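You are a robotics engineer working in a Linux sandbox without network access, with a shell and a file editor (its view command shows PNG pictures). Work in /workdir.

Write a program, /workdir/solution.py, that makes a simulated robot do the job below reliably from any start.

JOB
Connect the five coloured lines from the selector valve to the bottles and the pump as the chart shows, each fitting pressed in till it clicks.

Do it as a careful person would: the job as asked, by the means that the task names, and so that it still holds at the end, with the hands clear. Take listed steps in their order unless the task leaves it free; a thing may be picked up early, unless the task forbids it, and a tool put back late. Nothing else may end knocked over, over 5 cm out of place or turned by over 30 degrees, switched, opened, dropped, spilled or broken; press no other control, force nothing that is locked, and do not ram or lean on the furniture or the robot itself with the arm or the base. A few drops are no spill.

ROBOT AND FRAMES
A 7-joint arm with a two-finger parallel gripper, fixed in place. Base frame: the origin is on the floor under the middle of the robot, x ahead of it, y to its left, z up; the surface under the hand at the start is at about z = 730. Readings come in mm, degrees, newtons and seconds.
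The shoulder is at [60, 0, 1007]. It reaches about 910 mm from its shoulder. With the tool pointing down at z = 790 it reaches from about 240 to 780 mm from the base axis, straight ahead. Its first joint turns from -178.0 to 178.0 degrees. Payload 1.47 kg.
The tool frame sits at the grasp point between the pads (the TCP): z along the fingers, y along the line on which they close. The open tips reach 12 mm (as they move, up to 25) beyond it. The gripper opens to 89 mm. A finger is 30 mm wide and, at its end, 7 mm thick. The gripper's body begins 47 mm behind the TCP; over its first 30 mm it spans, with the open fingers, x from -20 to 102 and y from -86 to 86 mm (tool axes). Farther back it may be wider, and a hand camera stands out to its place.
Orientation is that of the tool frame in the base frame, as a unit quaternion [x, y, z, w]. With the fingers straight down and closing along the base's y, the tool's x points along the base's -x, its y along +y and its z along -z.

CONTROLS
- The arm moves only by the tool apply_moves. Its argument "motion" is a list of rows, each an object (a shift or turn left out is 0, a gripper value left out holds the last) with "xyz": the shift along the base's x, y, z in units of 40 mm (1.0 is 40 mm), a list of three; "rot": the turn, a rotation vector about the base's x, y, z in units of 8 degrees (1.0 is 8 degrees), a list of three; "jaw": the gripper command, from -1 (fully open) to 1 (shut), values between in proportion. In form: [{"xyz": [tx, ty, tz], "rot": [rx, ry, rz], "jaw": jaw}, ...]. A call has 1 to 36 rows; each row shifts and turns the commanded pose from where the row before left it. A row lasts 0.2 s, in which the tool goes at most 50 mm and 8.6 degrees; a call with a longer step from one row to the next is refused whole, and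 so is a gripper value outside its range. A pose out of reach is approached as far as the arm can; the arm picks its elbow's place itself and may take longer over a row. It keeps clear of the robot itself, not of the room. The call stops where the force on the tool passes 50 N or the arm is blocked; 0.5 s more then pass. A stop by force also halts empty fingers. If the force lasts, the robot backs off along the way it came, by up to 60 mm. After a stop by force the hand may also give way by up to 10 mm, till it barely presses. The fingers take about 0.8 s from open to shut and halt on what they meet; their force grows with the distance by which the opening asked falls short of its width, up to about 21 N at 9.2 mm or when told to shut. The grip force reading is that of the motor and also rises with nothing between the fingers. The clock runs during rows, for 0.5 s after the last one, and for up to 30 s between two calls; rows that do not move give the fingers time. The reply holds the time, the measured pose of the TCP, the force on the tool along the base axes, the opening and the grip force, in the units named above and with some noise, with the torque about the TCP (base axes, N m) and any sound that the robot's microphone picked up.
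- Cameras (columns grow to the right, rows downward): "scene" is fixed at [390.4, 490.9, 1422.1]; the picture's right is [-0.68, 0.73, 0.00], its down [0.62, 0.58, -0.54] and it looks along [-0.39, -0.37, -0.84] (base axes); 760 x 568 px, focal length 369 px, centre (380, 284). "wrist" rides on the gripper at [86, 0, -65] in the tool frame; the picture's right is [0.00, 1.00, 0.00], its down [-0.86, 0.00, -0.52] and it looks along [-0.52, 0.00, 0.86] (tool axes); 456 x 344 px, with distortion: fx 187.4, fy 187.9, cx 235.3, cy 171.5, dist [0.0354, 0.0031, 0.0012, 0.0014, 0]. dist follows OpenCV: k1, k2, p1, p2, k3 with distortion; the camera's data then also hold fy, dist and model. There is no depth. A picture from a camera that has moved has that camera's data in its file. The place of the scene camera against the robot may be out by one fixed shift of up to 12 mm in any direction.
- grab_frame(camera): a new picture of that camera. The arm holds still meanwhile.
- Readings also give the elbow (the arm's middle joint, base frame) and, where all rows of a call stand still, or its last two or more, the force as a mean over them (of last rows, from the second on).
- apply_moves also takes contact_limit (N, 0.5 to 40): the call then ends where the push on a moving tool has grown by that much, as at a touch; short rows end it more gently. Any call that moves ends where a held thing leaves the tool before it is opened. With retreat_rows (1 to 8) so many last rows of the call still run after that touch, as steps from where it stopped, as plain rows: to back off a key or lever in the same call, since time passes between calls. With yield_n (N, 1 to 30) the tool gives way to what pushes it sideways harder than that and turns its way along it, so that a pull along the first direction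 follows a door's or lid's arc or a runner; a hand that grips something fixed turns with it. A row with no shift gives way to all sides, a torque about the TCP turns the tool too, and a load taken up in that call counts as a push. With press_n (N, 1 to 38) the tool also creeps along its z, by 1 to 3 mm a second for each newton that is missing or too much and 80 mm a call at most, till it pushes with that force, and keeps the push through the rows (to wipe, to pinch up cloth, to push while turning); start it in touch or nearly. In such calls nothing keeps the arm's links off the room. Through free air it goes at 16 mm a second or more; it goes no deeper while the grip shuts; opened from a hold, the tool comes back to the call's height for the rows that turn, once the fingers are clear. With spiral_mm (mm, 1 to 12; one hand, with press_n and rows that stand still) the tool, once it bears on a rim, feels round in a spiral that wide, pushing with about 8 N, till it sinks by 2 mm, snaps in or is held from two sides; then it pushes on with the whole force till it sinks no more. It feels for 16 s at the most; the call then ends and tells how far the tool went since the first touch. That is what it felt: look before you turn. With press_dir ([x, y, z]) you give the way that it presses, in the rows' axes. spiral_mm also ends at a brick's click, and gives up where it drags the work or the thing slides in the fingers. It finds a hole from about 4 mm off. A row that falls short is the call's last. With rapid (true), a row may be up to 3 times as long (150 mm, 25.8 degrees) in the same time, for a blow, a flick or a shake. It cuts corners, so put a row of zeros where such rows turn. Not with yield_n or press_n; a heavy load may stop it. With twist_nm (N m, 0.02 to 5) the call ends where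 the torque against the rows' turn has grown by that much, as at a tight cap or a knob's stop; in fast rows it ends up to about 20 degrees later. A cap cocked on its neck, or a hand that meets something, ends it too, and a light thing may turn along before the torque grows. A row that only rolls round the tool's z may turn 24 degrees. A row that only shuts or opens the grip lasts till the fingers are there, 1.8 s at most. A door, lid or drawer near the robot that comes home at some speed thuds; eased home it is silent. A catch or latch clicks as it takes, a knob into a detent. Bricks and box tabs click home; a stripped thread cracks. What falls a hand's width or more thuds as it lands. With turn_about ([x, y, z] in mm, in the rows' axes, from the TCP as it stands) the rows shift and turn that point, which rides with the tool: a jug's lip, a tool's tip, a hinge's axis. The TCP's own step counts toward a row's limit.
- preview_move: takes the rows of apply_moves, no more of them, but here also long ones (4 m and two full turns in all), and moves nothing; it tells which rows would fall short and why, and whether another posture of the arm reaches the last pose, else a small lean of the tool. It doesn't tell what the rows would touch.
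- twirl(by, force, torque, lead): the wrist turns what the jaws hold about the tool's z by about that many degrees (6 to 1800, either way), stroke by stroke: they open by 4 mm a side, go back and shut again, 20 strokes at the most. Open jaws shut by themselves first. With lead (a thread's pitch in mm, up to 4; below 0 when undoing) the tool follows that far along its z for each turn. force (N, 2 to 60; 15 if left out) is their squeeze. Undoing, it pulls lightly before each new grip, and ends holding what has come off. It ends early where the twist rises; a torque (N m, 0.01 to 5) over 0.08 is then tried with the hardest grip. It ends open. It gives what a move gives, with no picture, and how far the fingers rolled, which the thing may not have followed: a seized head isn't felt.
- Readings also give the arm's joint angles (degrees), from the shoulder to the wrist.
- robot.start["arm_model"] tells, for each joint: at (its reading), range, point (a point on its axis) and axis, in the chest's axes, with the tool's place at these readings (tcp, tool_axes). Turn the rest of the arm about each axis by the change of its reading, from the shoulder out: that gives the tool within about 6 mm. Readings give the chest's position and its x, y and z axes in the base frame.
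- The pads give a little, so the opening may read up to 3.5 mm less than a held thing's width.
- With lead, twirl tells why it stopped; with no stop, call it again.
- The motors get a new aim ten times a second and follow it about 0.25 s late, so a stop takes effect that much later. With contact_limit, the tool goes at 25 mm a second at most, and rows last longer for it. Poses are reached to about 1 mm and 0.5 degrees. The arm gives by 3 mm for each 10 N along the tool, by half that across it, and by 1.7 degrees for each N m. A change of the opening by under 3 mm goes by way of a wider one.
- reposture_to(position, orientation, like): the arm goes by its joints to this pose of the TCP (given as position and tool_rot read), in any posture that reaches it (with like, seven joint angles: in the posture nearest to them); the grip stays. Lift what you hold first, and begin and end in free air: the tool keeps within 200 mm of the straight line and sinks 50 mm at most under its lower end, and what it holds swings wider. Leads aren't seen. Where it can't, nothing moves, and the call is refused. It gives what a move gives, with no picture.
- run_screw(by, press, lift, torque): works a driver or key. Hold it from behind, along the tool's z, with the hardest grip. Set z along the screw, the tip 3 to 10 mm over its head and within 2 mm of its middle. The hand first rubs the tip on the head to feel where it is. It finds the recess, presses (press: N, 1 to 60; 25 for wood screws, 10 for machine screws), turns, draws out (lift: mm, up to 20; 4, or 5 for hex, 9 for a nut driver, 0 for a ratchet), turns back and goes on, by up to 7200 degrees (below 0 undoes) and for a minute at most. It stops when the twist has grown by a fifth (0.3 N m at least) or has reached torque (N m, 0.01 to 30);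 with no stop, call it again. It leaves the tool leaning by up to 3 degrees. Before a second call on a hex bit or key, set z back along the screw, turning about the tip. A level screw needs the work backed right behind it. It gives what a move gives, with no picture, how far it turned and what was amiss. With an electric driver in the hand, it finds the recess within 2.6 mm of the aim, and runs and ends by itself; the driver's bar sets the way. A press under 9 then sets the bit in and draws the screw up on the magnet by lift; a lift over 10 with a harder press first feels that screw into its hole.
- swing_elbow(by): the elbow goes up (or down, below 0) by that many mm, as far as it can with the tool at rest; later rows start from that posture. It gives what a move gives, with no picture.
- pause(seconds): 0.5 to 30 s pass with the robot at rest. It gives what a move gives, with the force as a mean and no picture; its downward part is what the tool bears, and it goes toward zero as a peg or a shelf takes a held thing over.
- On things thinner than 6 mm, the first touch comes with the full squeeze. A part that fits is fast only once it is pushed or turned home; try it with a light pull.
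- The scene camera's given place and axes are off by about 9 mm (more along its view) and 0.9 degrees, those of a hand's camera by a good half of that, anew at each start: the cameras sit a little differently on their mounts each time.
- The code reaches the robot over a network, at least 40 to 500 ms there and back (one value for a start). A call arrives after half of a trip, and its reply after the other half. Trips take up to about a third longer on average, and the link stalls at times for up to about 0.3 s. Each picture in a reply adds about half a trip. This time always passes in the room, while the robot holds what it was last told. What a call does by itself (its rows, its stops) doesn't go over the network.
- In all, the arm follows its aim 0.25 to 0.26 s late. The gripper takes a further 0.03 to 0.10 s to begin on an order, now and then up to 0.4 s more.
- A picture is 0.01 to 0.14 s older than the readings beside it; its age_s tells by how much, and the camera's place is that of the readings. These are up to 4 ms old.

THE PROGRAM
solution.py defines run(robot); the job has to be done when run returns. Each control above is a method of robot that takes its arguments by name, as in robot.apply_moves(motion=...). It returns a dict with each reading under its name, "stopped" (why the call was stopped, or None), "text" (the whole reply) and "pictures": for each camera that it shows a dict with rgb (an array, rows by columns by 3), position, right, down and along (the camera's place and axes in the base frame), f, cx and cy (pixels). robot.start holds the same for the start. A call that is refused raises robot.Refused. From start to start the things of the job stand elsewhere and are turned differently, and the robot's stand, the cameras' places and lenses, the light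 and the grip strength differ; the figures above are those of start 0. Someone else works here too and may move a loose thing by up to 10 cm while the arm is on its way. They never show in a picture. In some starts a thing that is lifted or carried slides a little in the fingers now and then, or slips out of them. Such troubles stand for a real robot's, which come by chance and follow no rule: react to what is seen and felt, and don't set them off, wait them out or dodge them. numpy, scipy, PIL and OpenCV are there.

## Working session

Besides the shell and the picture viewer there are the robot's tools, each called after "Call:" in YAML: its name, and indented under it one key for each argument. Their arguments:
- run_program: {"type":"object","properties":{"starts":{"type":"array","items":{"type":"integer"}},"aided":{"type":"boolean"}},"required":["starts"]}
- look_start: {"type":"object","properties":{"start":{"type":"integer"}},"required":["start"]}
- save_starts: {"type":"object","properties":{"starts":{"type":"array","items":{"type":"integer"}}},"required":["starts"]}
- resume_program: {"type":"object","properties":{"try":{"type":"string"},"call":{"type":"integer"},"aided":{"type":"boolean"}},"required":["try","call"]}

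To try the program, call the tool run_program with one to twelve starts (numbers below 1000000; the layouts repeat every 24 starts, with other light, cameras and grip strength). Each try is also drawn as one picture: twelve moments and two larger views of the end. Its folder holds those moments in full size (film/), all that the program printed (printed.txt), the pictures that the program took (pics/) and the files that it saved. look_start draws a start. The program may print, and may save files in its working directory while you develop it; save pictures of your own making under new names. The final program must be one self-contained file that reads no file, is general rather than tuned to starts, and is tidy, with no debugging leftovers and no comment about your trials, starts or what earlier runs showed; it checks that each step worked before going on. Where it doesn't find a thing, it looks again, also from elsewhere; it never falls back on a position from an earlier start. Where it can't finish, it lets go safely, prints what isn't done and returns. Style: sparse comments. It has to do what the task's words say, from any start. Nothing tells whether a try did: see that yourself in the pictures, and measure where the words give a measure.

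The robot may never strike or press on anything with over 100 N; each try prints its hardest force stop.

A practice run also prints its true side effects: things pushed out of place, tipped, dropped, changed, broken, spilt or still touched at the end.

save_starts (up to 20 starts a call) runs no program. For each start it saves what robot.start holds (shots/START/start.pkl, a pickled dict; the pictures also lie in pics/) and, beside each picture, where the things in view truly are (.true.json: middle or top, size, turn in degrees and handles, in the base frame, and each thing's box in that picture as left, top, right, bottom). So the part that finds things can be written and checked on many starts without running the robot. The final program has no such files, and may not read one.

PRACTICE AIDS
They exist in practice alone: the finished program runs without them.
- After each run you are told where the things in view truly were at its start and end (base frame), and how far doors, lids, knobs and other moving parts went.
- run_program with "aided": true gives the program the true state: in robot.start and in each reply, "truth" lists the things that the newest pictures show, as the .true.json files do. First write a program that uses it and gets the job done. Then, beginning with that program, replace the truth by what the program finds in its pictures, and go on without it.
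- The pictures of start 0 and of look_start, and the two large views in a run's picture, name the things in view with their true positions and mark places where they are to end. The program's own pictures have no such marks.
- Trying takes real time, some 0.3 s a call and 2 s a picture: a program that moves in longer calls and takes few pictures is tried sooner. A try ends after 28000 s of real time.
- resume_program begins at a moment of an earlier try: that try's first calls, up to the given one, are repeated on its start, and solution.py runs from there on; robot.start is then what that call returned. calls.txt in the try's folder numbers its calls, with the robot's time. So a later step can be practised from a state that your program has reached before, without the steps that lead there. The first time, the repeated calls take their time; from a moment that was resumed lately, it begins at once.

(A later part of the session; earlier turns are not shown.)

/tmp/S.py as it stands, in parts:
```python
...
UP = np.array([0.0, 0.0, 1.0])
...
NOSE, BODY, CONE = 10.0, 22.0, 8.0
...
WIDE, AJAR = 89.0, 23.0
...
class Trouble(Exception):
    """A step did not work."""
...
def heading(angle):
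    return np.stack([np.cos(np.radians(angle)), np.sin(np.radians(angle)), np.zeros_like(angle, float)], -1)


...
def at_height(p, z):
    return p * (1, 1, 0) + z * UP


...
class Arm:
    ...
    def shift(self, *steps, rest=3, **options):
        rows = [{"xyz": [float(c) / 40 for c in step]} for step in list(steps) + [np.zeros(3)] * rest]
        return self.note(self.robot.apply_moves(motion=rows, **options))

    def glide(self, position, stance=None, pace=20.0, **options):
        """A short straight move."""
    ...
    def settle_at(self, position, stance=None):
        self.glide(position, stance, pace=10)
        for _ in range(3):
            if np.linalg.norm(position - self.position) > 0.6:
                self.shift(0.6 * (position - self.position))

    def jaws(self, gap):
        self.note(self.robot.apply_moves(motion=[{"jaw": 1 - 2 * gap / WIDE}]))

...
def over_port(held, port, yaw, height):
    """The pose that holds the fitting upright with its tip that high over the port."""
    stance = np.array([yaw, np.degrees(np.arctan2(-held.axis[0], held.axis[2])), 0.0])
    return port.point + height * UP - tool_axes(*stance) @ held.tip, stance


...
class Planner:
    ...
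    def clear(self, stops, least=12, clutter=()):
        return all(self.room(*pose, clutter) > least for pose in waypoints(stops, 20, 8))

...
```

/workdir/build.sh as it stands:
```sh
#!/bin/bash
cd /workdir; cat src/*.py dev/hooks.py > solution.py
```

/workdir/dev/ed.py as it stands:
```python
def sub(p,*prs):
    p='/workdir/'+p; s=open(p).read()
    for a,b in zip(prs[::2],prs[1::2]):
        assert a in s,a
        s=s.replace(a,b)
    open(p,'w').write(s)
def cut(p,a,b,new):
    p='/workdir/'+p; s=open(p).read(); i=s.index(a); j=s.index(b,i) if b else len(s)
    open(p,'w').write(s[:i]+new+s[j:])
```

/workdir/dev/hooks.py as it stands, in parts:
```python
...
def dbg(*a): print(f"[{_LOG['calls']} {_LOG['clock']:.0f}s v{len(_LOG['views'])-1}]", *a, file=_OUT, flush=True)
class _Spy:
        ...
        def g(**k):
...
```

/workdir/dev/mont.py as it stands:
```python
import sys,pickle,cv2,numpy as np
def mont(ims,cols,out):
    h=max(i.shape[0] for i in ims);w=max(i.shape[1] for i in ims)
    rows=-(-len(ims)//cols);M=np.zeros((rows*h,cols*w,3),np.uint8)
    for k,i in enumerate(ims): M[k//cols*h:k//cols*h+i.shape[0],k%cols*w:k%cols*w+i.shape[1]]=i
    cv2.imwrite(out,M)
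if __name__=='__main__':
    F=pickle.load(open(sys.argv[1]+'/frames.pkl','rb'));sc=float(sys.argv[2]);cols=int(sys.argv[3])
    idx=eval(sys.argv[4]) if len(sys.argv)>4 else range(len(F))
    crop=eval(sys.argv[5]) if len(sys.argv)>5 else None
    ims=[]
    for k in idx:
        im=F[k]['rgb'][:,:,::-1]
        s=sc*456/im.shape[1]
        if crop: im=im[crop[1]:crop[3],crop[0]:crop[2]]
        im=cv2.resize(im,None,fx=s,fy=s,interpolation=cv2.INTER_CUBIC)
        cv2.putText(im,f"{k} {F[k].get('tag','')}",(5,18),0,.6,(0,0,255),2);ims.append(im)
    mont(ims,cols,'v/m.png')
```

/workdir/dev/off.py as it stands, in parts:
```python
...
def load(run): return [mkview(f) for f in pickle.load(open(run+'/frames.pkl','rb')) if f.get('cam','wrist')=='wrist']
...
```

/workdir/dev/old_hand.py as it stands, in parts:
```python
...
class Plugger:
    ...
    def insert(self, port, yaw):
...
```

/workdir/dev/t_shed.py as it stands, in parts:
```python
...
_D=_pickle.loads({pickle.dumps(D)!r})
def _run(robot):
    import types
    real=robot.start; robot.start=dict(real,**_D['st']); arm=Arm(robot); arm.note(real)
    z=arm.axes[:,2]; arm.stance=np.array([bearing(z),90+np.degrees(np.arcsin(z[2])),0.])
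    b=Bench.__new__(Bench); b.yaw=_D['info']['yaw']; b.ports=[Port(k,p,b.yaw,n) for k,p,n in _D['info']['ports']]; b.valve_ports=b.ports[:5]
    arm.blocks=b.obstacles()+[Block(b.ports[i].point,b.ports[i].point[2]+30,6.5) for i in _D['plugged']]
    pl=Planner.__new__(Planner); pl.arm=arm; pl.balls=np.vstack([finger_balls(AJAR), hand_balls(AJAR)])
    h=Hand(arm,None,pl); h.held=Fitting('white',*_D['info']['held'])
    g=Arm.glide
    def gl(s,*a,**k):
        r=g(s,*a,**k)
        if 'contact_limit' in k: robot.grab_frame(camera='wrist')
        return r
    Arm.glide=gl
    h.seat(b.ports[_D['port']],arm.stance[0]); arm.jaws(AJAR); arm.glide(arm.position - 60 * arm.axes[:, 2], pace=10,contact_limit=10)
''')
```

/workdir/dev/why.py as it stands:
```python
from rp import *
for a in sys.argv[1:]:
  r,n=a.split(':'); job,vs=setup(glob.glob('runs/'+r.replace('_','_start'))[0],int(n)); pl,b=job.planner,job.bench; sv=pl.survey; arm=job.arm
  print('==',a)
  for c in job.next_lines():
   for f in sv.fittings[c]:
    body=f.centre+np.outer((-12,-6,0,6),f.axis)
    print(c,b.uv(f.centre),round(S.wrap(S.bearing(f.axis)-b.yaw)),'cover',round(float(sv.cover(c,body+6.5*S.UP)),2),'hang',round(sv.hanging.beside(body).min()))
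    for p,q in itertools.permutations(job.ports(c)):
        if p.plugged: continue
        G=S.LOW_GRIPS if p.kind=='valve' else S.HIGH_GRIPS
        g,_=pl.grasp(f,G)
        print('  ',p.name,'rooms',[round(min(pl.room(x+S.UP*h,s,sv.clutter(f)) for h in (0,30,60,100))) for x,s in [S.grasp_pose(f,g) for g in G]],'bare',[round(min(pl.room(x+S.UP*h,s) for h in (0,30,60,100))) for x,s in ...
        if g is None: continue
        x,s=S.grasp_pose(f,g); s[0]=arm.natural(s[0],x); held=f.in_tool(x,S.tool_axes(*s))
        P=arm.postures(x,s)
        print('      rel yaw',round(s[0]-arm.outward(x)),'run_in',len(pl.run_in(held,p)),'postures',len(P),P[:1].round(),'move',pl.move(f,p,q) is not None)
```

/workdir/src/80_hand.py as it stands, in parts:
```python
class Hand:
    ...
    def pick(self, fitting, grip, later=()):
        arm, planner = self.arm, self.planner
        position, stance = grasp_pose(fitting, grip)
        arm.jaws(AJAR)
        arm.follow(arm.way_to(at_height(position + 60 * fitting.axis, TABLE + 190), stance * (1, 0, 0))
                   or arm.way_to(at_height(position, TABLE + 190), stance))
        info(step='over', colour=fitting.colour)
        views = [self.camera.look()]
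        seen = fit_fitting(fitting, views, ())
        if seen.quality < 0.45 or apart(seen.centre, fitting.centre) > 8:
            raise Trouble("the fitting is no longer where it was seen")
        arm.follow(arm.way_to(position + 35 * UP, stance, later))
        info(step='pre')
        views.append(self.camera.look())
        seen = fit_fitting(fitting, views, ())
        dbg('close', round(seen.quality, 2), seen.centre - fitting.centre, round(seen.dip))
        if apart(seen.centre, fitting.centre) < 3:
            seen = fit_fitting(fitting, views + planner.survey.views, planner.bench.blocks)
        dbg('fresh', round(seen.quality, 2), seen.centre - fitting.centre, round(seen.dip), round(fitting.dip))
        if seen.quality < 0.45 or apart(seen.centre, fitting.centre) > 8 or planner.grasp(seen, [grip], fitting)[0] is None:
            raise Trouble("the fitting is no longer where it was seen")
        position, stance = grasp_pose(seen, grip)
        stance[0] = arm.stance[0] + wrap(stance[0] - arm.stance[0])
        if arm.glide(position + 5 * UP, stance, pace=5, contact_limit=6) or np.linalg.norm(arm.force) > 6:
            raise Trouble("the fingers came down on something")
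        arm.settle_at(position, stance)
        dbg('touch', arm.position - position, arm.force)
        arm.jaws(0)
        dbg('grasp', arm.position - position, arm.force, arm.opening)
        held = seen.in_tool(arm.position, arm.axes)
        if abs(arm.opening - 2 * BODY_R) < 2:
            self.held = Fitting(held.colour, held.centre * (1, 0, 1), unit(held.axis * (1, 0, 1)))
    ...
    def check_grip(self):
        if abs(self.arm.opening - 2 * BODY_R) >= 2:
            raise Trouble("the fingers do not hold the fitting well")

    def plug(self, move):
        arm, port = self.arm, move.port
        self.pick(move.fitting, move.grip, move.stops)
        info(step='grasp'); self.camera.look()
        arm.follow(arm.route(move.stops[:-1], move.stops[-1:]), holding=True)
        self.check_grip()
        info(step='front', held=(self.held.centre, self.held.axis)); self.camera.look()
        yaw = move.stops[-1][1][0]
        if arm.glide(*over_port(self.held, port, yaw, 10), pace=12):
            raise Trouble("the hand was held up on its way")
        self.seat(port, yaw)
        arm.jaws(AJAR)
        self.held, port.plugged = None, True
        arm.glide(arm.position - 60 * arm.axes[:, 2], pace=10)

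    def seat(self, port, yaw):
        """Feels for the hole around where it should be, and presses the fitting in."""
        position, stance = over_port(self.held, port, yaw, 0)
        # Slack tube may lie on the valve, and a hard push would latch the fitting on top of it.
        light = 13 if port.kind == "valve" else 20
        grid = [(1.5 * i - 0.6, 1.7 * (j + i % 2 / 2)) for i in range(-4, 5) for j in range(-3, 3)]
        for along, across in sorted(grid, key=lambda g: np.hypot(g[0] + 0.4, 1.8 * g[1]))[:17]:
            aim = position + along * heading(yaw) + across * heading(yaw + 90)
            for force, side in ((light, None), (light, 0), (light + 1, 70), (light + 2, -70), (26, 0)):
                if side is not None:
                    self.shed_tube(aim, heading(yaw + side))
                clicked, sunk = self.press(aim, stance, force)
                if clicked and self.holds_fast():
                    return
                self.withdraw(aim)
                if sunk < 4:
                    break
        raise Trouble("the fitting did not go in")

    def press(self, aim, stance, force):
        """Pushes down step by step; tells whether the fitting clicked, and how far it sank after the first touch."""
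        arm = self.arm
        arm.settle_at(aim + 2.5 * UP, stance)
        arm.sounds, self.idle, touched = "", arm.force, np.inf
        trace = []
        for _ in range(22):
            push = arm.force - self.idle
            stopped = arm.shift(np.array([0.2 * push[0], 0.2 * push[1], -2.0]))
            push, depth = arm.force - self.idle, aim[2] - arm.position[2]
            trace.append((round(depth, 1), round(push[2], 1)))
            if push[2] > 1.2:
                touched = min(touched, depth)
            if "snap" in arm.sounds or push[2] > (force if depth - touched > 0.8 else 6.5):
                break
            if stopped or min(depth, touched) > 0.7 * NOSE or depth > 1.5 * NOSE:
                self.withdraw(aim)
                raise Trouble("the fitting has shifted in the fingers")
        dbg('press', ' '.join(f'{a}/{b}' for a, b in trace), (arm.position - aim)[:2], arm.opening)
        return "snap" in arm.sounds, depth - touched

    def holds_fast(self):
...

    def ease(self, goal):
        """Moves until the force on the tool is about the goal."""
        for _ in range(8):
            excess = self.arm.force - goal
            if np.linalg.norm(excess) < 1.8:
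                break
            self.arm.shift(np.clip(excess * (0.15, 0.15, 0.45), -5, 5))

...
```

```bash
cd /workdir && python3 - <<'E'
import sys; sys.path.insert(0,'dev')
from ed import *
cut('src/80_hand.py','    def seat(self','    def ease(self','''    def seat(self, port, yaw):
        """Feels for the hole around where it should be, and presses the fitting in."""
        position, stance = over_port(self.held, port, yaw, 0)
        light = 14 if port.kind == "valve" else 20
        grid = [(1.5 * i - 0.6, 1.7 * (j + i % 2 / 2)) for i in range(-4, 5) for j in range(-3, 3)]
        for along, across in sorted(grid, key=lambda g: np.hypot(g[0] + 0.4, 1.8 * g[1]))[:17]:
            aim = position + along * heading(yaw) + across * heading(yaw + 90)
            for side in (0, 75, -75, 180, 30, None):
                clicked, sunk, jump = self.press(aim, stance, 26 if side is None else light)
                # A fitting jumps home as it clicks, unless a tube is caught under its shoulder.
                if clicked and (jump > 2.4 or side is None) and self.holds_fast(3 if side is None else 0.5):
                    return
                self.withdraw(aim)
                if sunk < 4 or side is None:
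                    break
                self.clear_port(aim, heading(yaw + side))
        raise Trouble("the fitting did not go in")

    def press(self, aim, stance, force):
        """Pushes down in steps; tells if it clicked, and how far it sank since the first touch and in the last two steps."""
        arm = self.arm
        arm.settle_at(aim + 2.5 * UP, stance)
        arm.sounds, self.idle, touched, depths = "", arm.force, np.inf, [0.0, 0.0]
        trace = []
        for _ in range(22):
            push = arm.force - self.idle
            stopped = arm.shift(np.array([0.2 * push[0], 0.2 * push[1], -2.0]))
            push, depth = arm.force - self.idle, aim[2] - arm.position[2]
            depths.append(depth)
            trace.append((round(depth, 1), round(push[2], 1)))
            if push[2] > 1.2:
                touched = min(touched, depth)
            if "snap" in arm.sounds or push[2] > (force if depth - touched > 0.8 else 6.5):
                break
            if stopped or min(depth, touched) > 0.7 * NOSE or depth > 1.5 * NOSE:
                self.withdraw(aim)
                raise Trouble("the fitting has shifted in the fingers")
        dbg('press', ' '.join(f'{a}/{b}' for a, b in trace), (arm.position - aim)[:2], arm.opening)
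        return "snap" in arm.sounds, depth - touched, depth - depths[-3]

    def holds_fast(self, play):
        """Tries the fitting with a light pull, and presses it home again."""
        arm = self.arm
        self.ease(self.idle + UP)
        seat = arm.position[2]
        self.ease(self.idle - 3.5 * UP)
        dbg('pull', arm.force - self.idle, round(arm.position[2] - seat, 1))
        if arm.position[2] > seat + 4 or "pop" in arm.sounds:
            return False
        self.ease(self.idle + 12 * UP)
        dbg('home', arm.force - self.idle, round(arm.position[2] - seat, 1))
        home = arm.position[2] < seat + play
        self.ease(self.idle + UP)
        return home

    def withdraw(self, aim):
        self.ease(self.idle)
        self.arm.glide(at_height(self.arm.position, aim[2] + 5), pace=6)
        self.check_grip()

    def clear_port(self, aim, side):
        """Ploughs tubes off the port with the fitting's nose, and lifts its own tube so that it settles anew."""
        arm = self.arm
        loops = ([aim + 0.3 * UP] + [aim + reach * side + height * UP for height in (0.3, 70, 7)] + [aim + 7 * UP]
                 for reach in (35, 28, 21, 14, 0))
        loop = next((loop for loop in loops if self.planner.clear([(point, arm.stance) for point in loop], 1)), [])
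        dbg('TROUBLE clear port', [p - aim for p in loop[1:2]])
        for point in loop:
            arm.glide(point, pace=5, contact_limit=6)
            dbg('   at', arm.position - aim, arm.force)
        self.check_grip()

    def release(self):
        """Backs away from a seated fitting. A tube that is looped round a finger slips off as that opens wider."""
        arm = self.arm
        along = arm.axes[:, 2]
        goal = arm.position - 60 * along
        for gap in (AJAR, 55, WIDE):
            arm.jaws(gap)
            if not arm.glide(goal, pace=5, contact_limit=3):
                break
            dbg('TROUBLE hooked', gap, arm.position - goal, arm.force)
            arm.glide(arm.position + 10 * along, pace=5, contact_limit=3)
        arm.jaws(AJAR)

''')
sub('src/80_hand.py','''        arm.jaws(AJAR)
        self.held, port.plugged = None, True
        arm.glide(arm.position - 60 * arm.axes[:, 2], pace=10)
''','''        self.held, port.plugged = None, True
        self.release()
''')
sub('dev/t_shed.py',"arm.jaws(AJAR); arm.glide(arm.position - 60 * arm.axes[:, 2], pace=10,contact_limit=10)","h.release(); arm.glide(arm.position+80*UP,pace=5,contact_limit=5); dbg(arm.force)","    h.seat(","    if len(_D['plugged'])<6: h.seat(","arm.stance[0]); h.release","arm.stance[0])\n    h.release")
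E
python3 - <<'E'
import pickle
F=pickle.load(open('/workdir/runs/033_start4011/frames.pkl','rb')); print(F[84]['call'])
E
grep -n grab runs/033_start4011/calls.txt | tail -9 | head -3; python3 dev/t_shed.py runs/033_start4011 84 5 1,2,3,4,pump
```

```text
998
983:983 1542.4 s grab_frame
998:998 1562.7 s grab_frame
1044:1044 1638.6 s grab_frame
```

Call:
resume_program:
  try: "033_start4011"
  call: 999

```text
start 4011: the program ran to its end; ended at 2015 s after 265 calls; force stops 0; side effects: none; picture: runs/034_start4011/film.png
truly, at the start (base frame, mm): red line middle [138.0, 409.0, 732.0]; red fitting middle [8.0, 560.0, 736.0], turned 41.0 degrees; red fitting middle [269.0, 258.0, 736.0], turned 41.0 degrees; white line middle [262.0, 456.0, 733.0]; white fitting middle [153.0, 624.0, 736.0], turned 37.0 degrees; white fitting middle [364.0, 284.0, 736.0], turned 32.0 degrees; yellow line middle [161.0, 459.0, 732.0]; yellow fitting middle [32.0, 612.0, 736.0], turned 40.0 degrees; yellow fitting middle [290.0, 307.0, 736.0], turned 40.0 degrees; blue line middle [206.0, 516.0, 732.0]; blue fitting middle [66.0, 657.0, 736.0], turned 44.0 degrees; blue fitting middle [346.0, 377.0, 736.0], turned 36.0 degrees; green line middle [237.0, 559.0, 732.0]; green fitting middle [104.0, 709.0, 736.0], turned 42.0 degrees; green fitting middle [369.0, 410.0, 736.0], turned 42.0 degrees
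truly, at the end (base frame, mm): red line middle [325.0, 664.0, 878.0]; red fitting middle [225.0, 685.0, 850.0], turned 68.0 degrees; red fitting middle [290.0, 631.0, 800.0], turned -120.0 degrees; white line middle [337.0, 579.0, 823.0]; white fitting middle [334.0, 624.0, 800.0], turned 67.0 degrees; white fitting middle [357.0, 489.0, 841.0], turned -150.0 degrees; yellow line middle [427.0, 471.0, 860.0]; yellow fitting middle [341.0, 580.0, 800.0], turned 50.0 degrees; yellow fitting middle [423.0, 339.0, 850.0], turned -169.0 degrees; blue line middle [216.0, 683.0, 821.0]; blue fitting middle [165.0, 745.0, 850.0], turned 70.0 degrees; blue fitting middle [270.0, 592.0, 800.0], turned -80.0 degrees; green line middle [385.0, 491.0, 817.0]; green fitting middle [302.0, 560.0, 801.0], turned -132.0 degrees; green fitting middle [443.0, 453.0, 850.0], turned -126.0 degrees; line chart middle [493.0, 687.0, 863.0], turned -61.0 degrees
```

```bash
cd /workdir && cat runs/034*/dbg.txt runs/034*/printed.txt; cat > dev/pm.py <<'E'
import cv2,glob,sys
from mont import mont
F=sorted(glob.glob(sys.argv[1]+'/pics/*.png')); F=eval('F'+(sys.argv[2] if len(sys.argv)>2 else ''))
mont([cv2.resize(cv2.imread(f)[60:320,80:400],None,fx=1.4,fy=1.4,interpolation=cv2.INTER_CUBIC) for f in F],4,'v/m.png')
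E
python3 dev/pm.py runs/034*; python3 dev/t_shed.py runs/033_start4008 68 1 1,2,3,4,pump,bottle
```

```text
[13 1587s v-1] heard snap
[13 1587s v-1] press -1.0/1.4 0.7/3.9 2.0/4.8 2.5/6.6 3.0/8.0 3.8/10.4 5.0/12.0 5.6/13.3 6.9/14.6 [-0.   -0.42] 12.3
[22 1602s v-1] heard pop
[22 1602s v-1] TROUBLE clear port [array([31.97, 14.25,  0.3 ])]
[24 1604s v-1]    at [-0.5  -0.12  0.95] [0.42 0.82 1.05]
[26 1606s v-1]    at [5.1  2.38 0.95] [0.1 1.9 0.6]
[28 1611s v-1]    at [31.6  13.58 68.65] [-0.11 -0.21 -0.04]
[30 1616s v-1]    at [28.9  13.18  7.35] [-0.09  0.05 -0.27]
[32 1619s v-1]    at [1.9  0.98 8.75] [-0.32  0.26  0.14]
[36 1627s v-1] press -1.6/3.0 -1.5/4.6 -1.3/7.8 [0.2  0.78] 12.3
[46 1643s v-1] press -1.5/3.0 -1.2/5.8 -1.1/9.2 [0.18 0.25] 12.3
[56 1660s v-1] press -1.5/2.9 -1.4/5.3 -1.2/9.6 [0.17 1.4 ] 12.3
[66 1677s v-1] press -1.4/3.9 -1.3/6.8 [0.12 1.07] 12.3
[73 1688s v-1] press -1.7/2.9 -1.6/4.6 -1.5/8.6 [0.31 0.52] 12.3
[89 1715s v-1] press -1.1/1.8 -0.6/5.7 2.0/4.4 2.5/6.0 3.4/8.2 4.2/10.0 5.0/13.0 6.4/11.8 6.5/14.8 [ 0.96 -0.24] 12.3
[96 1727s v-1] TROUBLE clear port [array([31.97, 14.25,  0.3 ])]
[98 1729s v-1]    at [-0.04 -0.24  1.05] [0.47 0.24 0.5 ]
[100 1730s v-1]    at [1.36 0.76 0.25] [1.5 1.7 1.2]
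[102 1736s v-1]    at [32.06 12.66 70.15] [-0.12 -0.34 -0.2 ]
[104 1740s v-1]    at [32.16 13.46 14.25] [0.2 0.2 0.6]
[106 1744s v-1]    at [-0.44 -0.54  6.45] [ 0.02  0.36 -0.15]
[119 1766s v-1] press -0.2/1.3 1.4/3.7 2.6/5.2 3.4/7.0 3.9/8.8 4.7/11.2 5.7/12.0 6.6/13.9 6.7/16.6 [ 0.26 -0.14] 12.4
[128 1781s v-1] TROUBLE clear port [array([0. , 0. , 0.3])]
[130 1783s v-1]    at [0.46 0.06 0.35] [-1.37 -1.91  1.37]
[132 1785s v-1]    at [ 0.26 -0.24  0.25] [-0.85 -1.08 -0.27]
[134 1790s v-1]    at [ 0.76 -0.34 71.25] [ 0.3  -0.01 -0.12]
[136 1794s v-1]    at [-1.24 -1.24  5.95] [ 0.2   0.02 -0.27]
[138 1796s v-1]    at [ 0.36 -0.04  6.65] [-0.29  0.35 -0.24]
[150 1817s v-1] press -0.1/1.4 0.7/2.5 2.1/3.9 3.1/6.1 3.5/7.3 4.9/10.1 5.3/10.8 7.2/11.4 7.3/15.5 [-0.74 -0.14] 12.7
[159 1832s v-1] TROUBLE clear port [array([ 22.04, -27.19,   0.3 ])]
[161 1834s v-1]    at [-0.24 -0.04  0.05] [-0.52 -0.15  0.76]
[163 1836s v-1]    at [ 0.86 -1.34  1.15] [-5.1  0.6  1.5]
[165 1841s v-1]    at [ 21.36 -26.74  69.85] [-0.06  0.12 -0.61]
[167 1846s v-1]    at [ 22.26 -26.74   6.45] [ 0.05  0.17 -0.17]
[169 1849s v-1]    at [-1.34  0.46  6.45] [-0.25  0.01  0.07]
[180 1868s v-1] press -0.6/1.0 0.8/3.1 2.5/4.0 3.0/5.7 3.4/6.8 4.3/8.4 4.8/9.7 5.8/11.8 6.9/13.3 7.0/16.4 [-0.34 -0.54] 12.8
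[187 1880s v-1] TROUBLE clear port [array([-31.97, -14.25,   0.3 ])]
[189 1882s v-1]    at [ 0.56 -0.24  0.55] [-0.79  1.2   0.56]
[191 1886s v-1]    at [-32.64 -15.84   0.35] [-0.21  0.03 -0.22]
[193 1890s v-1]    at [-31.94 -14.74  69.25] [-0.11 -0.11 -0.06]
[195 1895s v-1]    at [-33.14 -14.24   8.75] [-0.32  0.17  0.03]
[197 1898s v-1]    at [-0.04 -0.04  6.35] [ 0.23 -0.15 -0.29]
[209 1919s v-1] press -0.1/-0.6 1.1/0.8 2.7/2.2 2.8/2.3 3.9/5.9 4.8/7.5 5.9/9.0 6.4/9.7 7.8/11.9 8.0/14.6 [-0.74 -0.74] 12.8
[217 1933s v-1] TROUBLE clear port [array([ 8.22, 11.33,  0.3 ])]
[219 1935s v-1]    at [-0.94 -0.14  0.25] [ 1.52 -0.92  0.39]
[221 1936s v-1]    at [-1.84  1.16  0.35] [-1.   0.8  0.7]
[223 1942s v-1]    at [ 9.16 10.86 68.85] [ 0.17  0.2  -0.26]
[225 1946s v-1]    at [ 8.66 11.96  7.65] [-0.07  0.03  0.1 ]
[227 1949s v-1]    at [-0.94  0.56  5.95] [-0.4  -0.21 -0.06]
[239 1969s v-1] heard snap
[239 1969s v-1] press -0.7/0.4 -0.4/3.3 1.9/3.2 3.2/4.0 3.7/6.0 4.2/7.4 4.8/8.9 5.6/10.9 6.5/13.3 7.8/14.4 9.0/15.2 [ 0.06 -0.24] 12.8
[247 1982s v-1] pull [ 0.67  0.28 -4.5 ] 0.1
[253 1992s v-1] home [-1.42 -0.95 12.4 ] -1.1
[265 2014s v-1] [0.02 0.03 0.09]
[265 2014s v-1] real time 305 cpu 2 MB 99
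```

View /workdir/v/m.png

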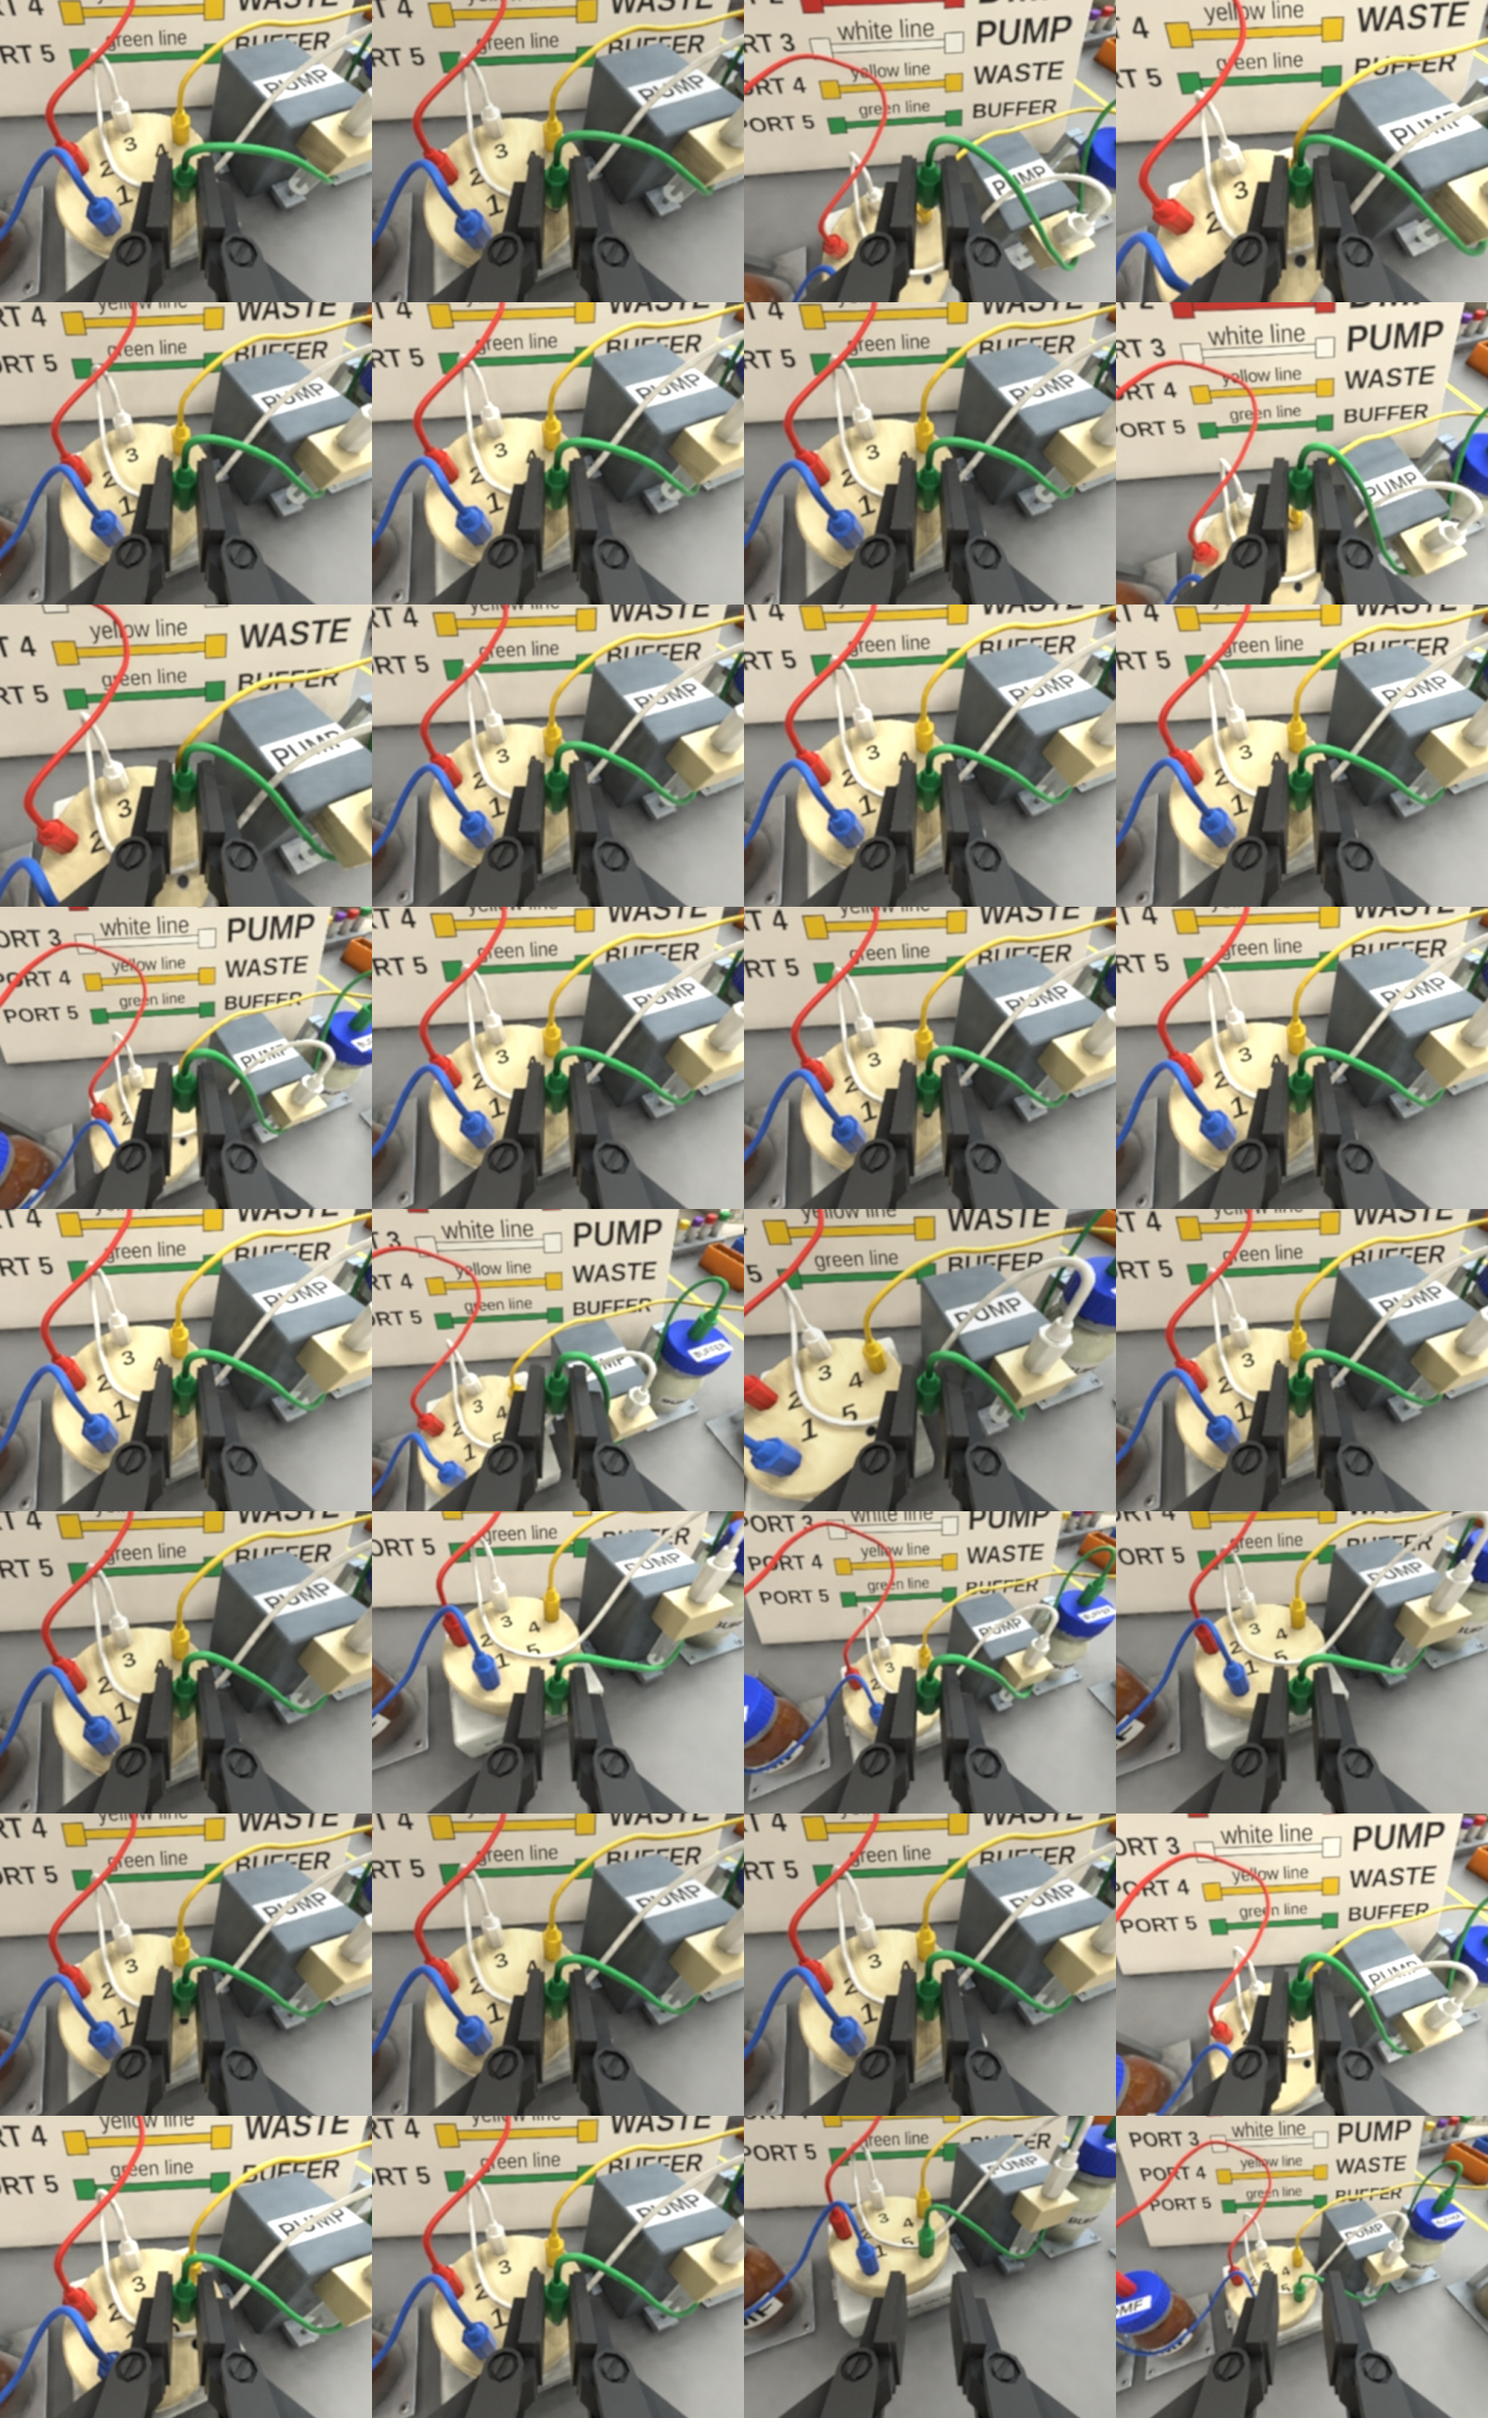

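```bash
cd /workdir && python3 - <<'E'
import sys; sys.path.insert(0,'dev')
from ed import *
cut('src/80_hand.py','    def clear_port(self','    def release(self','''    def clear_port(self, aim, side):
        """Ploughs tubes off the port with the fitting's nose, and lifts its own tube so that it settles anew."""
        arm = self.arm
        loops = ([aim + reach * side + height * UP for height in (0, 70, 8)] + [aim + 8 * UP] for reach in (35, 28, 21, 14))
        loop = next((loop for loop in loops if self.planner.clear([(point, arm.stance) for point in loop], 1)), [aim])
        dbg('TROUBLE clear port', loop[0] - aim)
        arm.settle_at(aim + 0.5 * UP)
        for _ in range(40):
            if (loop[0] - arm.position) @ side < 1:
                break
            arm.shift(0.7 * UP - 0.3 * side if np.linalg.norm(arm.force - self.idle) > 1.8 else 1.5 * side)
            dbg('   at', arm.position - aim, arm.force)
        for point in loop[1:]:
            arm.glide(point, pace=5, contact_limit=4)
        self.check_grip()

''')
E
python3 dev/t_shed.py runs/033_start4011 84 5 1,2,3,4,pump
```

```text
(no output)
```

Call:
resume_program:
  try: "033_start4011"
  call: 999

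```text
start 4011: the program ran to its end; ended at 1755 s after 111 calls; force stops 0; side effects: none; picture: runs/035_start4011/film.png
truly, at the start (base frame, mm): red line middle [138.0, 409.0, 732.0]; red fitting middle [8.0, 560.0, 736.0], turned 41.0 degrees; red fitting middle [269.0, 258.0, 736.0], turned 41.0 degrees; white line middle [262.0, 456.0, 733.0]; white fitting middle [153.0, 624.0, 736.0], turned 37.0 degrees; white fitting middle [364.0, 284.0, 736.0], turned 32.0 degrees; yellow line middle [161.0, 459.0, 732.0]; yellow fitting middle [32.0, 612.0, 736.0], turned 40.0 degrees; yellow fitting middle [290.0, 307.0, 736.0], turned 40.0 degrees; blue line middle [206.0, 516.0, 732.0]; blue fitting middle [66.0, 657.0, 736.0], turned 44.0 degrees; blue fitting middle [346.0, 377.0, 736.0], turned 36.0 degrees; green line middle [237.0, 559.0, 732.0]; green fitting middle [104.0, 709.0, 736.0], turned 42.0 degrees; green fitting middle [369.0, 410.0, 736.0], turned 42.0 degrees
truly, at the end (base frame, mm): red line middle [325.0, 664.0, 878.0]; red fitting middle [225.0, 685.0, 850.0], turned 68.0 degrees; red fitting middle [290.0, 631.0, 800.0], turned -120.0 degrees; white line middle [348.0, 586.0, 828.0]; white fitting middle [334.0, 624.0, 800.0], turned 67.0 degrees; white fitting middle [357.0, 489.0, 841.0], turned -150.0 degrees; yellow line middle [427.0, 470.0, 860.0]; yellow fitting middle [341.0, 580.0, 800.0], turned 50.0 degrees; yellow fitting middle [423.0, 339.0, 850.0], turned -169.0 degrees; blue line middle [216.0, 683.0, 821.0]; blue fitting middle [165.0, 745.0, 850.0], turned 70.0 degrees; blue fitting middle [270.0, 592.0, 800.0], turned -80.0 degrees; green line middle [386.0, 491.0, 820.0]; green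 fitting middle [302.0, 560.0, 800.0], turned -134.0 degrees; green fitting middle [443.0, 453.0, 850.0], turned -126.0 degrees; line chart middle [493.0, 687.0, 863.0], turned -61.0 degrees
```

```bash
cd /workdir && cat runs/035*/dbg.txt runs/035*/printed.txt | awk '!/   at/ || NR%3==0' | cut -c1-200 | head -70; python3 dev/pm.py runs/035* "[:3]+F[-2:-1]"
```

```text
[13 1587s v-1] heard snap
[13 1587s v-1] press -1.0/1.4 0.7/3.9 2.0/4.8 2.5/6.6 3.0/8.0 3.8/10.4 5.0/12.0 5.6/13.3 6.9/14.6 [-0.   -0.42] 12.3
[22 1602s v-1] heard pop
[22 1602s v-1] TROUBLE clear port [31.97 14.25  0.  ]
[28 1612s v-1]    at [-0.2  -0.22  0.25] [-1.57 -1.33  0.34]
[31 1617s v-1]    at [1.6  0.78 1.95] [-0.13 -0.14 -0.18]
[34 1622s v-1]    at [5.   1.88 1.85] [0.02 0.55 1.18]
[37 1627s v-1]    at [8.7  4.08 2.95] [-0.14  0.14 -0.13]
[40 1632s v-1]    at [12.7   5.18  2.85] [-0.25 -0.02 -0.11]
[43 1637s v-1]    at [17.2   7.38  2.05] [-0.09 -0.04  0.01]
[46 1642s v-1]    at [21.    8.78  2.95] [-0.19 -0.09 -0.13]
[49 1647s v-1]    at [24.8  10.28  3.75] [-0.24  0.   -0.24]
[52 1652s v-1]    at [28.6  12.78  2.95] [-0.18 -0.26  0.14]
[55 1657s v-1]    at [30.7  13.08  2.65] [-2.51 -0.85 -0.2 ]
[58 1662s v-1]    at [31.   12.98  5.45] [-2.79 -0.83  0.2 ]
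[61 1667s v-1]    at [31.1  13.58  6.45] [-2.22 -1.48 -0.79]
[64 1672s v-1]    at [30.9  13.88  7.85] [-1.68 -1.38 -0.15]
[80 1701s v-1] heard snap
[80 1701s v-1] press -0.8/1.1 0.5/2.7 1.2/4.2 2.6/5.9 3.2/7.2 3.9/9.4 4.6/10.8 8.0/7.9 [ 0.1  -0.12] 12.3
[91 1719s v-1] pull [-0.92 -0.91 -5.44] 0.3
[97 1730s v-1] home [-0.01 -1.29 11.78] -1.1
[111 1755s v-1] [-0.04 -0.01 -0.28]
[111 1755s v-1] real time 159 cpu 1 MB 99
```

View /workdir/v/m.png

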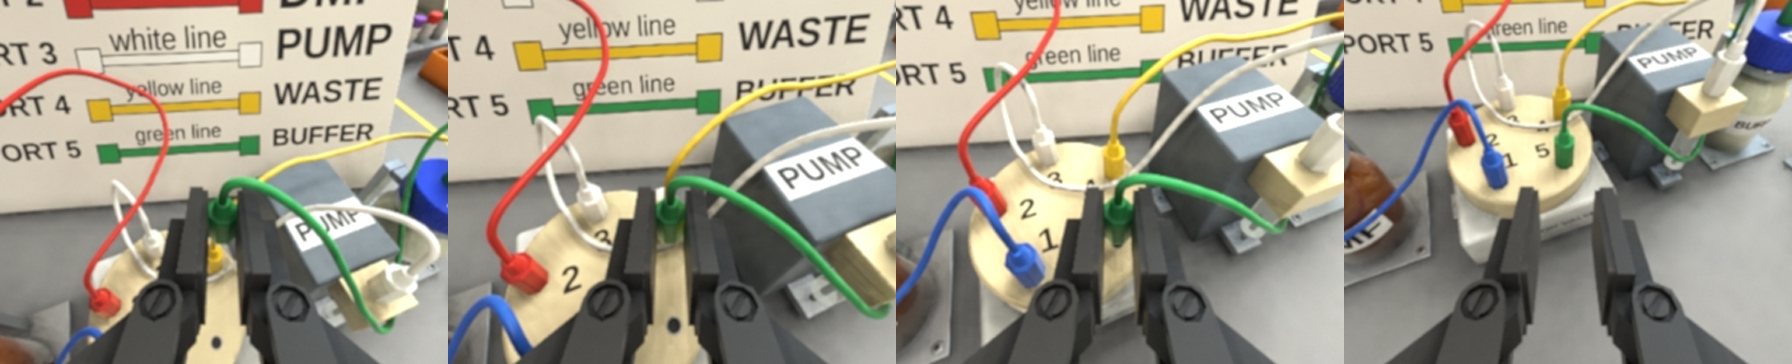

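```bash
cd /workdir && sed -i 's/for reach in (35, 28, 21, 14))/for reach in (28, 21, 14))/' src/80_hand.py && python3 dev/t_shed.py runs/030_start34 40 3 4,pump
```

```text
(no output)
```

Call:
resume_program:
  try: "030_start34"
  call: 410

```text
start 34: the program ran to its end; ended at 775 s after 95 calls; force stops 0; side effects: none; picture: runs/036_start34/film.png
truly, at the start (base frame, mm): red line middle [298.0, 352.0, 732.0]; red fitting middle [159.0, 495.0, 736.0], turned 44.0 degrees; red fitting middle [437.0, 208.0, 736.0], turned 44.0 degrees; white line middle [246.0, 433.0, 732.0]; white fitting middle [112.0, 581.0, 736.0], turned 42.0 degrees; white fitting middle [380.0, 284.0, 736.0], turned 42.0 degrees; yellow line middle [279.0, 462.0, 732.0]; yellow fitting middle [137.0, 604.0, 736.0], turned 45.0 degrees; yellow fitting middle [420.0, 321.0, 736.0], turned 45.0 degrees; blue line middle [313.0, 480.0, 732.0]; blue fitting middle [172.0, 622.0, 736.0], turned 45.0 degrees; blue fitting middle [455.0, 339.0, 736.0], turned 45.0 degrees; green line middle [350.0, 520.0, 732.0]; green fitting middle [212.0, 665.0, 736.0], turned 44.0 degrees; green fitting middle [488.0, 375.0, 736.0], turned 44.0 degrees
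truly, at the end (base frame, mm): red line middle [298.0, 351.0, 732.0]; red fitting middle [159.0, 495.0, 736.0], turned 42.0 degrees; red fitting middle [437.0, 208.0, 736.0], turned 44.0 degrees; white line middle [461.0, 542.0, 829.0]; white fitting middle [464.0, 453.0, 840.0], turned 33.0 degrees; white fitting middle [441.0, 589.0, 801.0], turned 144.0 degrees; yellow line middle [481.0, 423.0, 829.0]; yellow fitting middle [448.0, 545.0, 800.0], turned 2.0 degrees; yellow fitting middle [530.0, 304.0, 851.0], turned -83.0 degrees; blue line middle [314.0, 475.0, 733.0]; blue fitting middle [175.0, 618.0, 736.0], turned 45.0 degrees; blue fitting middle [458.0, 335.0, 736.0], turned 47.0 degrees; green line middle [350.0, 520.0, 732.0]; green fitting middle [212.0, 665.0, 736.0], turned 44.0 degrees; green fitting middle [488.0, 375.0, 736.0], turned 44.0 degrees; line chart middle [646.0, 789.0, 863.0], turned -52.0 degrees
```

```bash
cd /workdir && cat runs/036*/dbg.txt runs/036*/printed.txt | awk '!/   at/ || NR%6==0' | cut -c1-200 | head -50; python3 dev/t_shed.py runs/033_start4008 68 1 1,2,3,4,pump,bottle
```

```text
[16 645s v-1] press -0.6/0.4 1.2/0.5 2.6/2.4 3.8/4.1 4.6/5.0 5.5/6.7 6.0/7.6 6.1/8.8 6.9/10.2 8.6/12.4 8.8/12.7 9.1/14.9 [-0.7  -0.83] 12.4
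[24 658s v-1] TROUBLE clear port [23.99 14.44  0.  ]
[31 669s v-1]    at [4.8  2.77 0.39] [ 0.07  0.23 -0.16]
[37 678s v-1]    at [12.6   7.97 -0.61] [ 0.05 -0.08  0.03]
[43 688s v-1]    at [19.9  13.07 -0.11] [ 0.01 -0.11  0.02]
[63 722s v-1] heard snap
[63 722s v-1] press -1.2/0.3 0.9/-0.2 2.4/1.9 3.5/3.6 4.7/4.5 5.4/6.3 6.0/8.1 6.6/9.7 9.7/9.0 [-0.5  -0.93] 12.4
[73 738s v-1] pull [-0.69 -0.41 -4.91] 0.2
[81 750s v-1] home [-1.97 -1.68 12.38] -1.1
[95 774s v-1] [0.07 0.47 0.  ]
[95 774s v-1] real time 160 cpu 1 MB 98
```

Call:
resume_program:
  try: "033_start4008"
  call: 829

```text
start 4008: the program ran to its end; ended at 1076 s after 18 calls; force stops 0; side effects: none; picture: runs/037_start4008/film.png
truly, at the start (base frame, mm): red line middle [60.0, 425.0, 732.0]; red fitting middle [-88.0, 559.0, 736.0], turned 48.0 degrees; red fitting middle [208.0, 290.0, 736.0], turned 48.0 degrees; white line middle [133.0, 443.0, 732.0]; white fitting middle [-15.0, 577.0, 736.0], turned 48.0 degrees; white fitting middle [282.0, 309.0, 736.0], turned 48.0 degrees; yellow line middle [102.0, 498.0, 732.0]; yellow fitting middle [-40.0, 639.0, 736.0], turned 45.0 degrees; yellow fitting middle [243.0, 356.0, 736.0], turned 45.0 degrees; blue line middle [136.0, 515.0, 732.0]; blue fitting middle [-5.0, 657.0, 736.0], turned 45.0 degrees; blue fitting middle [278.0, 374.0, 736.0], turned 45.0 degrees; green line middle [151.0, 562.0, 732.0]; green fitting middle [7.0, 701.0, 736.0], turned 46.0 degrees; green fitting middle [294.0, 422.0, 736.0], turned 46.0 degrees
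truly, at the end (base frame, mm): red line middle [230.0, 649.0, 853.0]; red fitting middle [155.0, 685.0, 850.0], turned 67.0 degrees; red fitting middle [220.0, 631.0, 800.0], turned -113.0 degrees; white line middle [325.0, 585.0, 890.0]; white fitting middle [264.0, 624.0, 800.0], turned 54.0 degrees; white fitting middle [287.0, 489.0, 840.0], turned -140.0 degrees; yellow line middle [357.0, 469.0, 857.0]; yellow fitting middle [271.0, 580.0, 800.0], turned 54.0 degrees; yellow fitting middle [353.0, 339.0, 850.0], turned -167.0 degrees; blue line middle [158.0, 617.0, 852.0]; blue fitting middle [199.0, 592.0, 801.0], turned 107.0 degrees; blue fitting middle [95.0, 744.0, 852.0], turned -102.0 degrees; green line middle [150.0, 574.0, 732.0]; green fitting middle [16.0, 723.0, 736.0], turned 47.0 degrees; green fitting middle [288.0, 429.0, 736.0], turned 47.0 degrees; line chart middle [472.0, 772.0, 863.0], turned -34.0 degrees
```

```bash
cd /workdir && cat runs/037*/dbg.txt runs/037*/printed.txt | cut -c1-200 | head -50; python3 dev/pm.py runs/037*; python3 dev/why.py 033_4008:8
```

```text
[3 1058s v-1] TROUBLE hooked 23.0 [ 29.48  21.49 -12.18] [0.4 2.6 0.1]
[8 1063s v-1] TROUBLE hooked 55 [21.08 17.89 -9.28] [-1.1  4.6  1.3]
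[13 1068s v-1] TROUBLE hooked 89.0 [24.58 28.09 -9.58] [-0.6  9.3  2.1]
[18 1076s v-1] [-0.22  0.03  0.07]
[18 1076s v-1] real time 53 cpu 1 MB 98
== 033_4008:8
green [-67.7 242.1   6.3] 92 cover 0.0 hang 103
   5 rooms [-16, -13, -10, -15] bare [-16, -13, -10, -15] None
   bottle rooms [-13, -9, -6, -3, -18, 1, -16, 4, -19] bare [-13, -9, -6, -3, -18, 1, -16, 4, -19] (6, 10)
      rel yaw -136 run_in 4 postures 49 [[108.  58. -21.  71.  20.  44. 127.]] move True
green [ -83.1 -154.3    6.2] -88 cover 0.0 hang 78
   5 rooms [-21, -21, -25, -17] bare [-21, -21, -25, -17] None
   bottle rooms [-21, -19, -11, -20, -13, -11, -11, -14, -7] bare [-21, -19, -11, -20, -13, -11, -11, -14, -7] None
```

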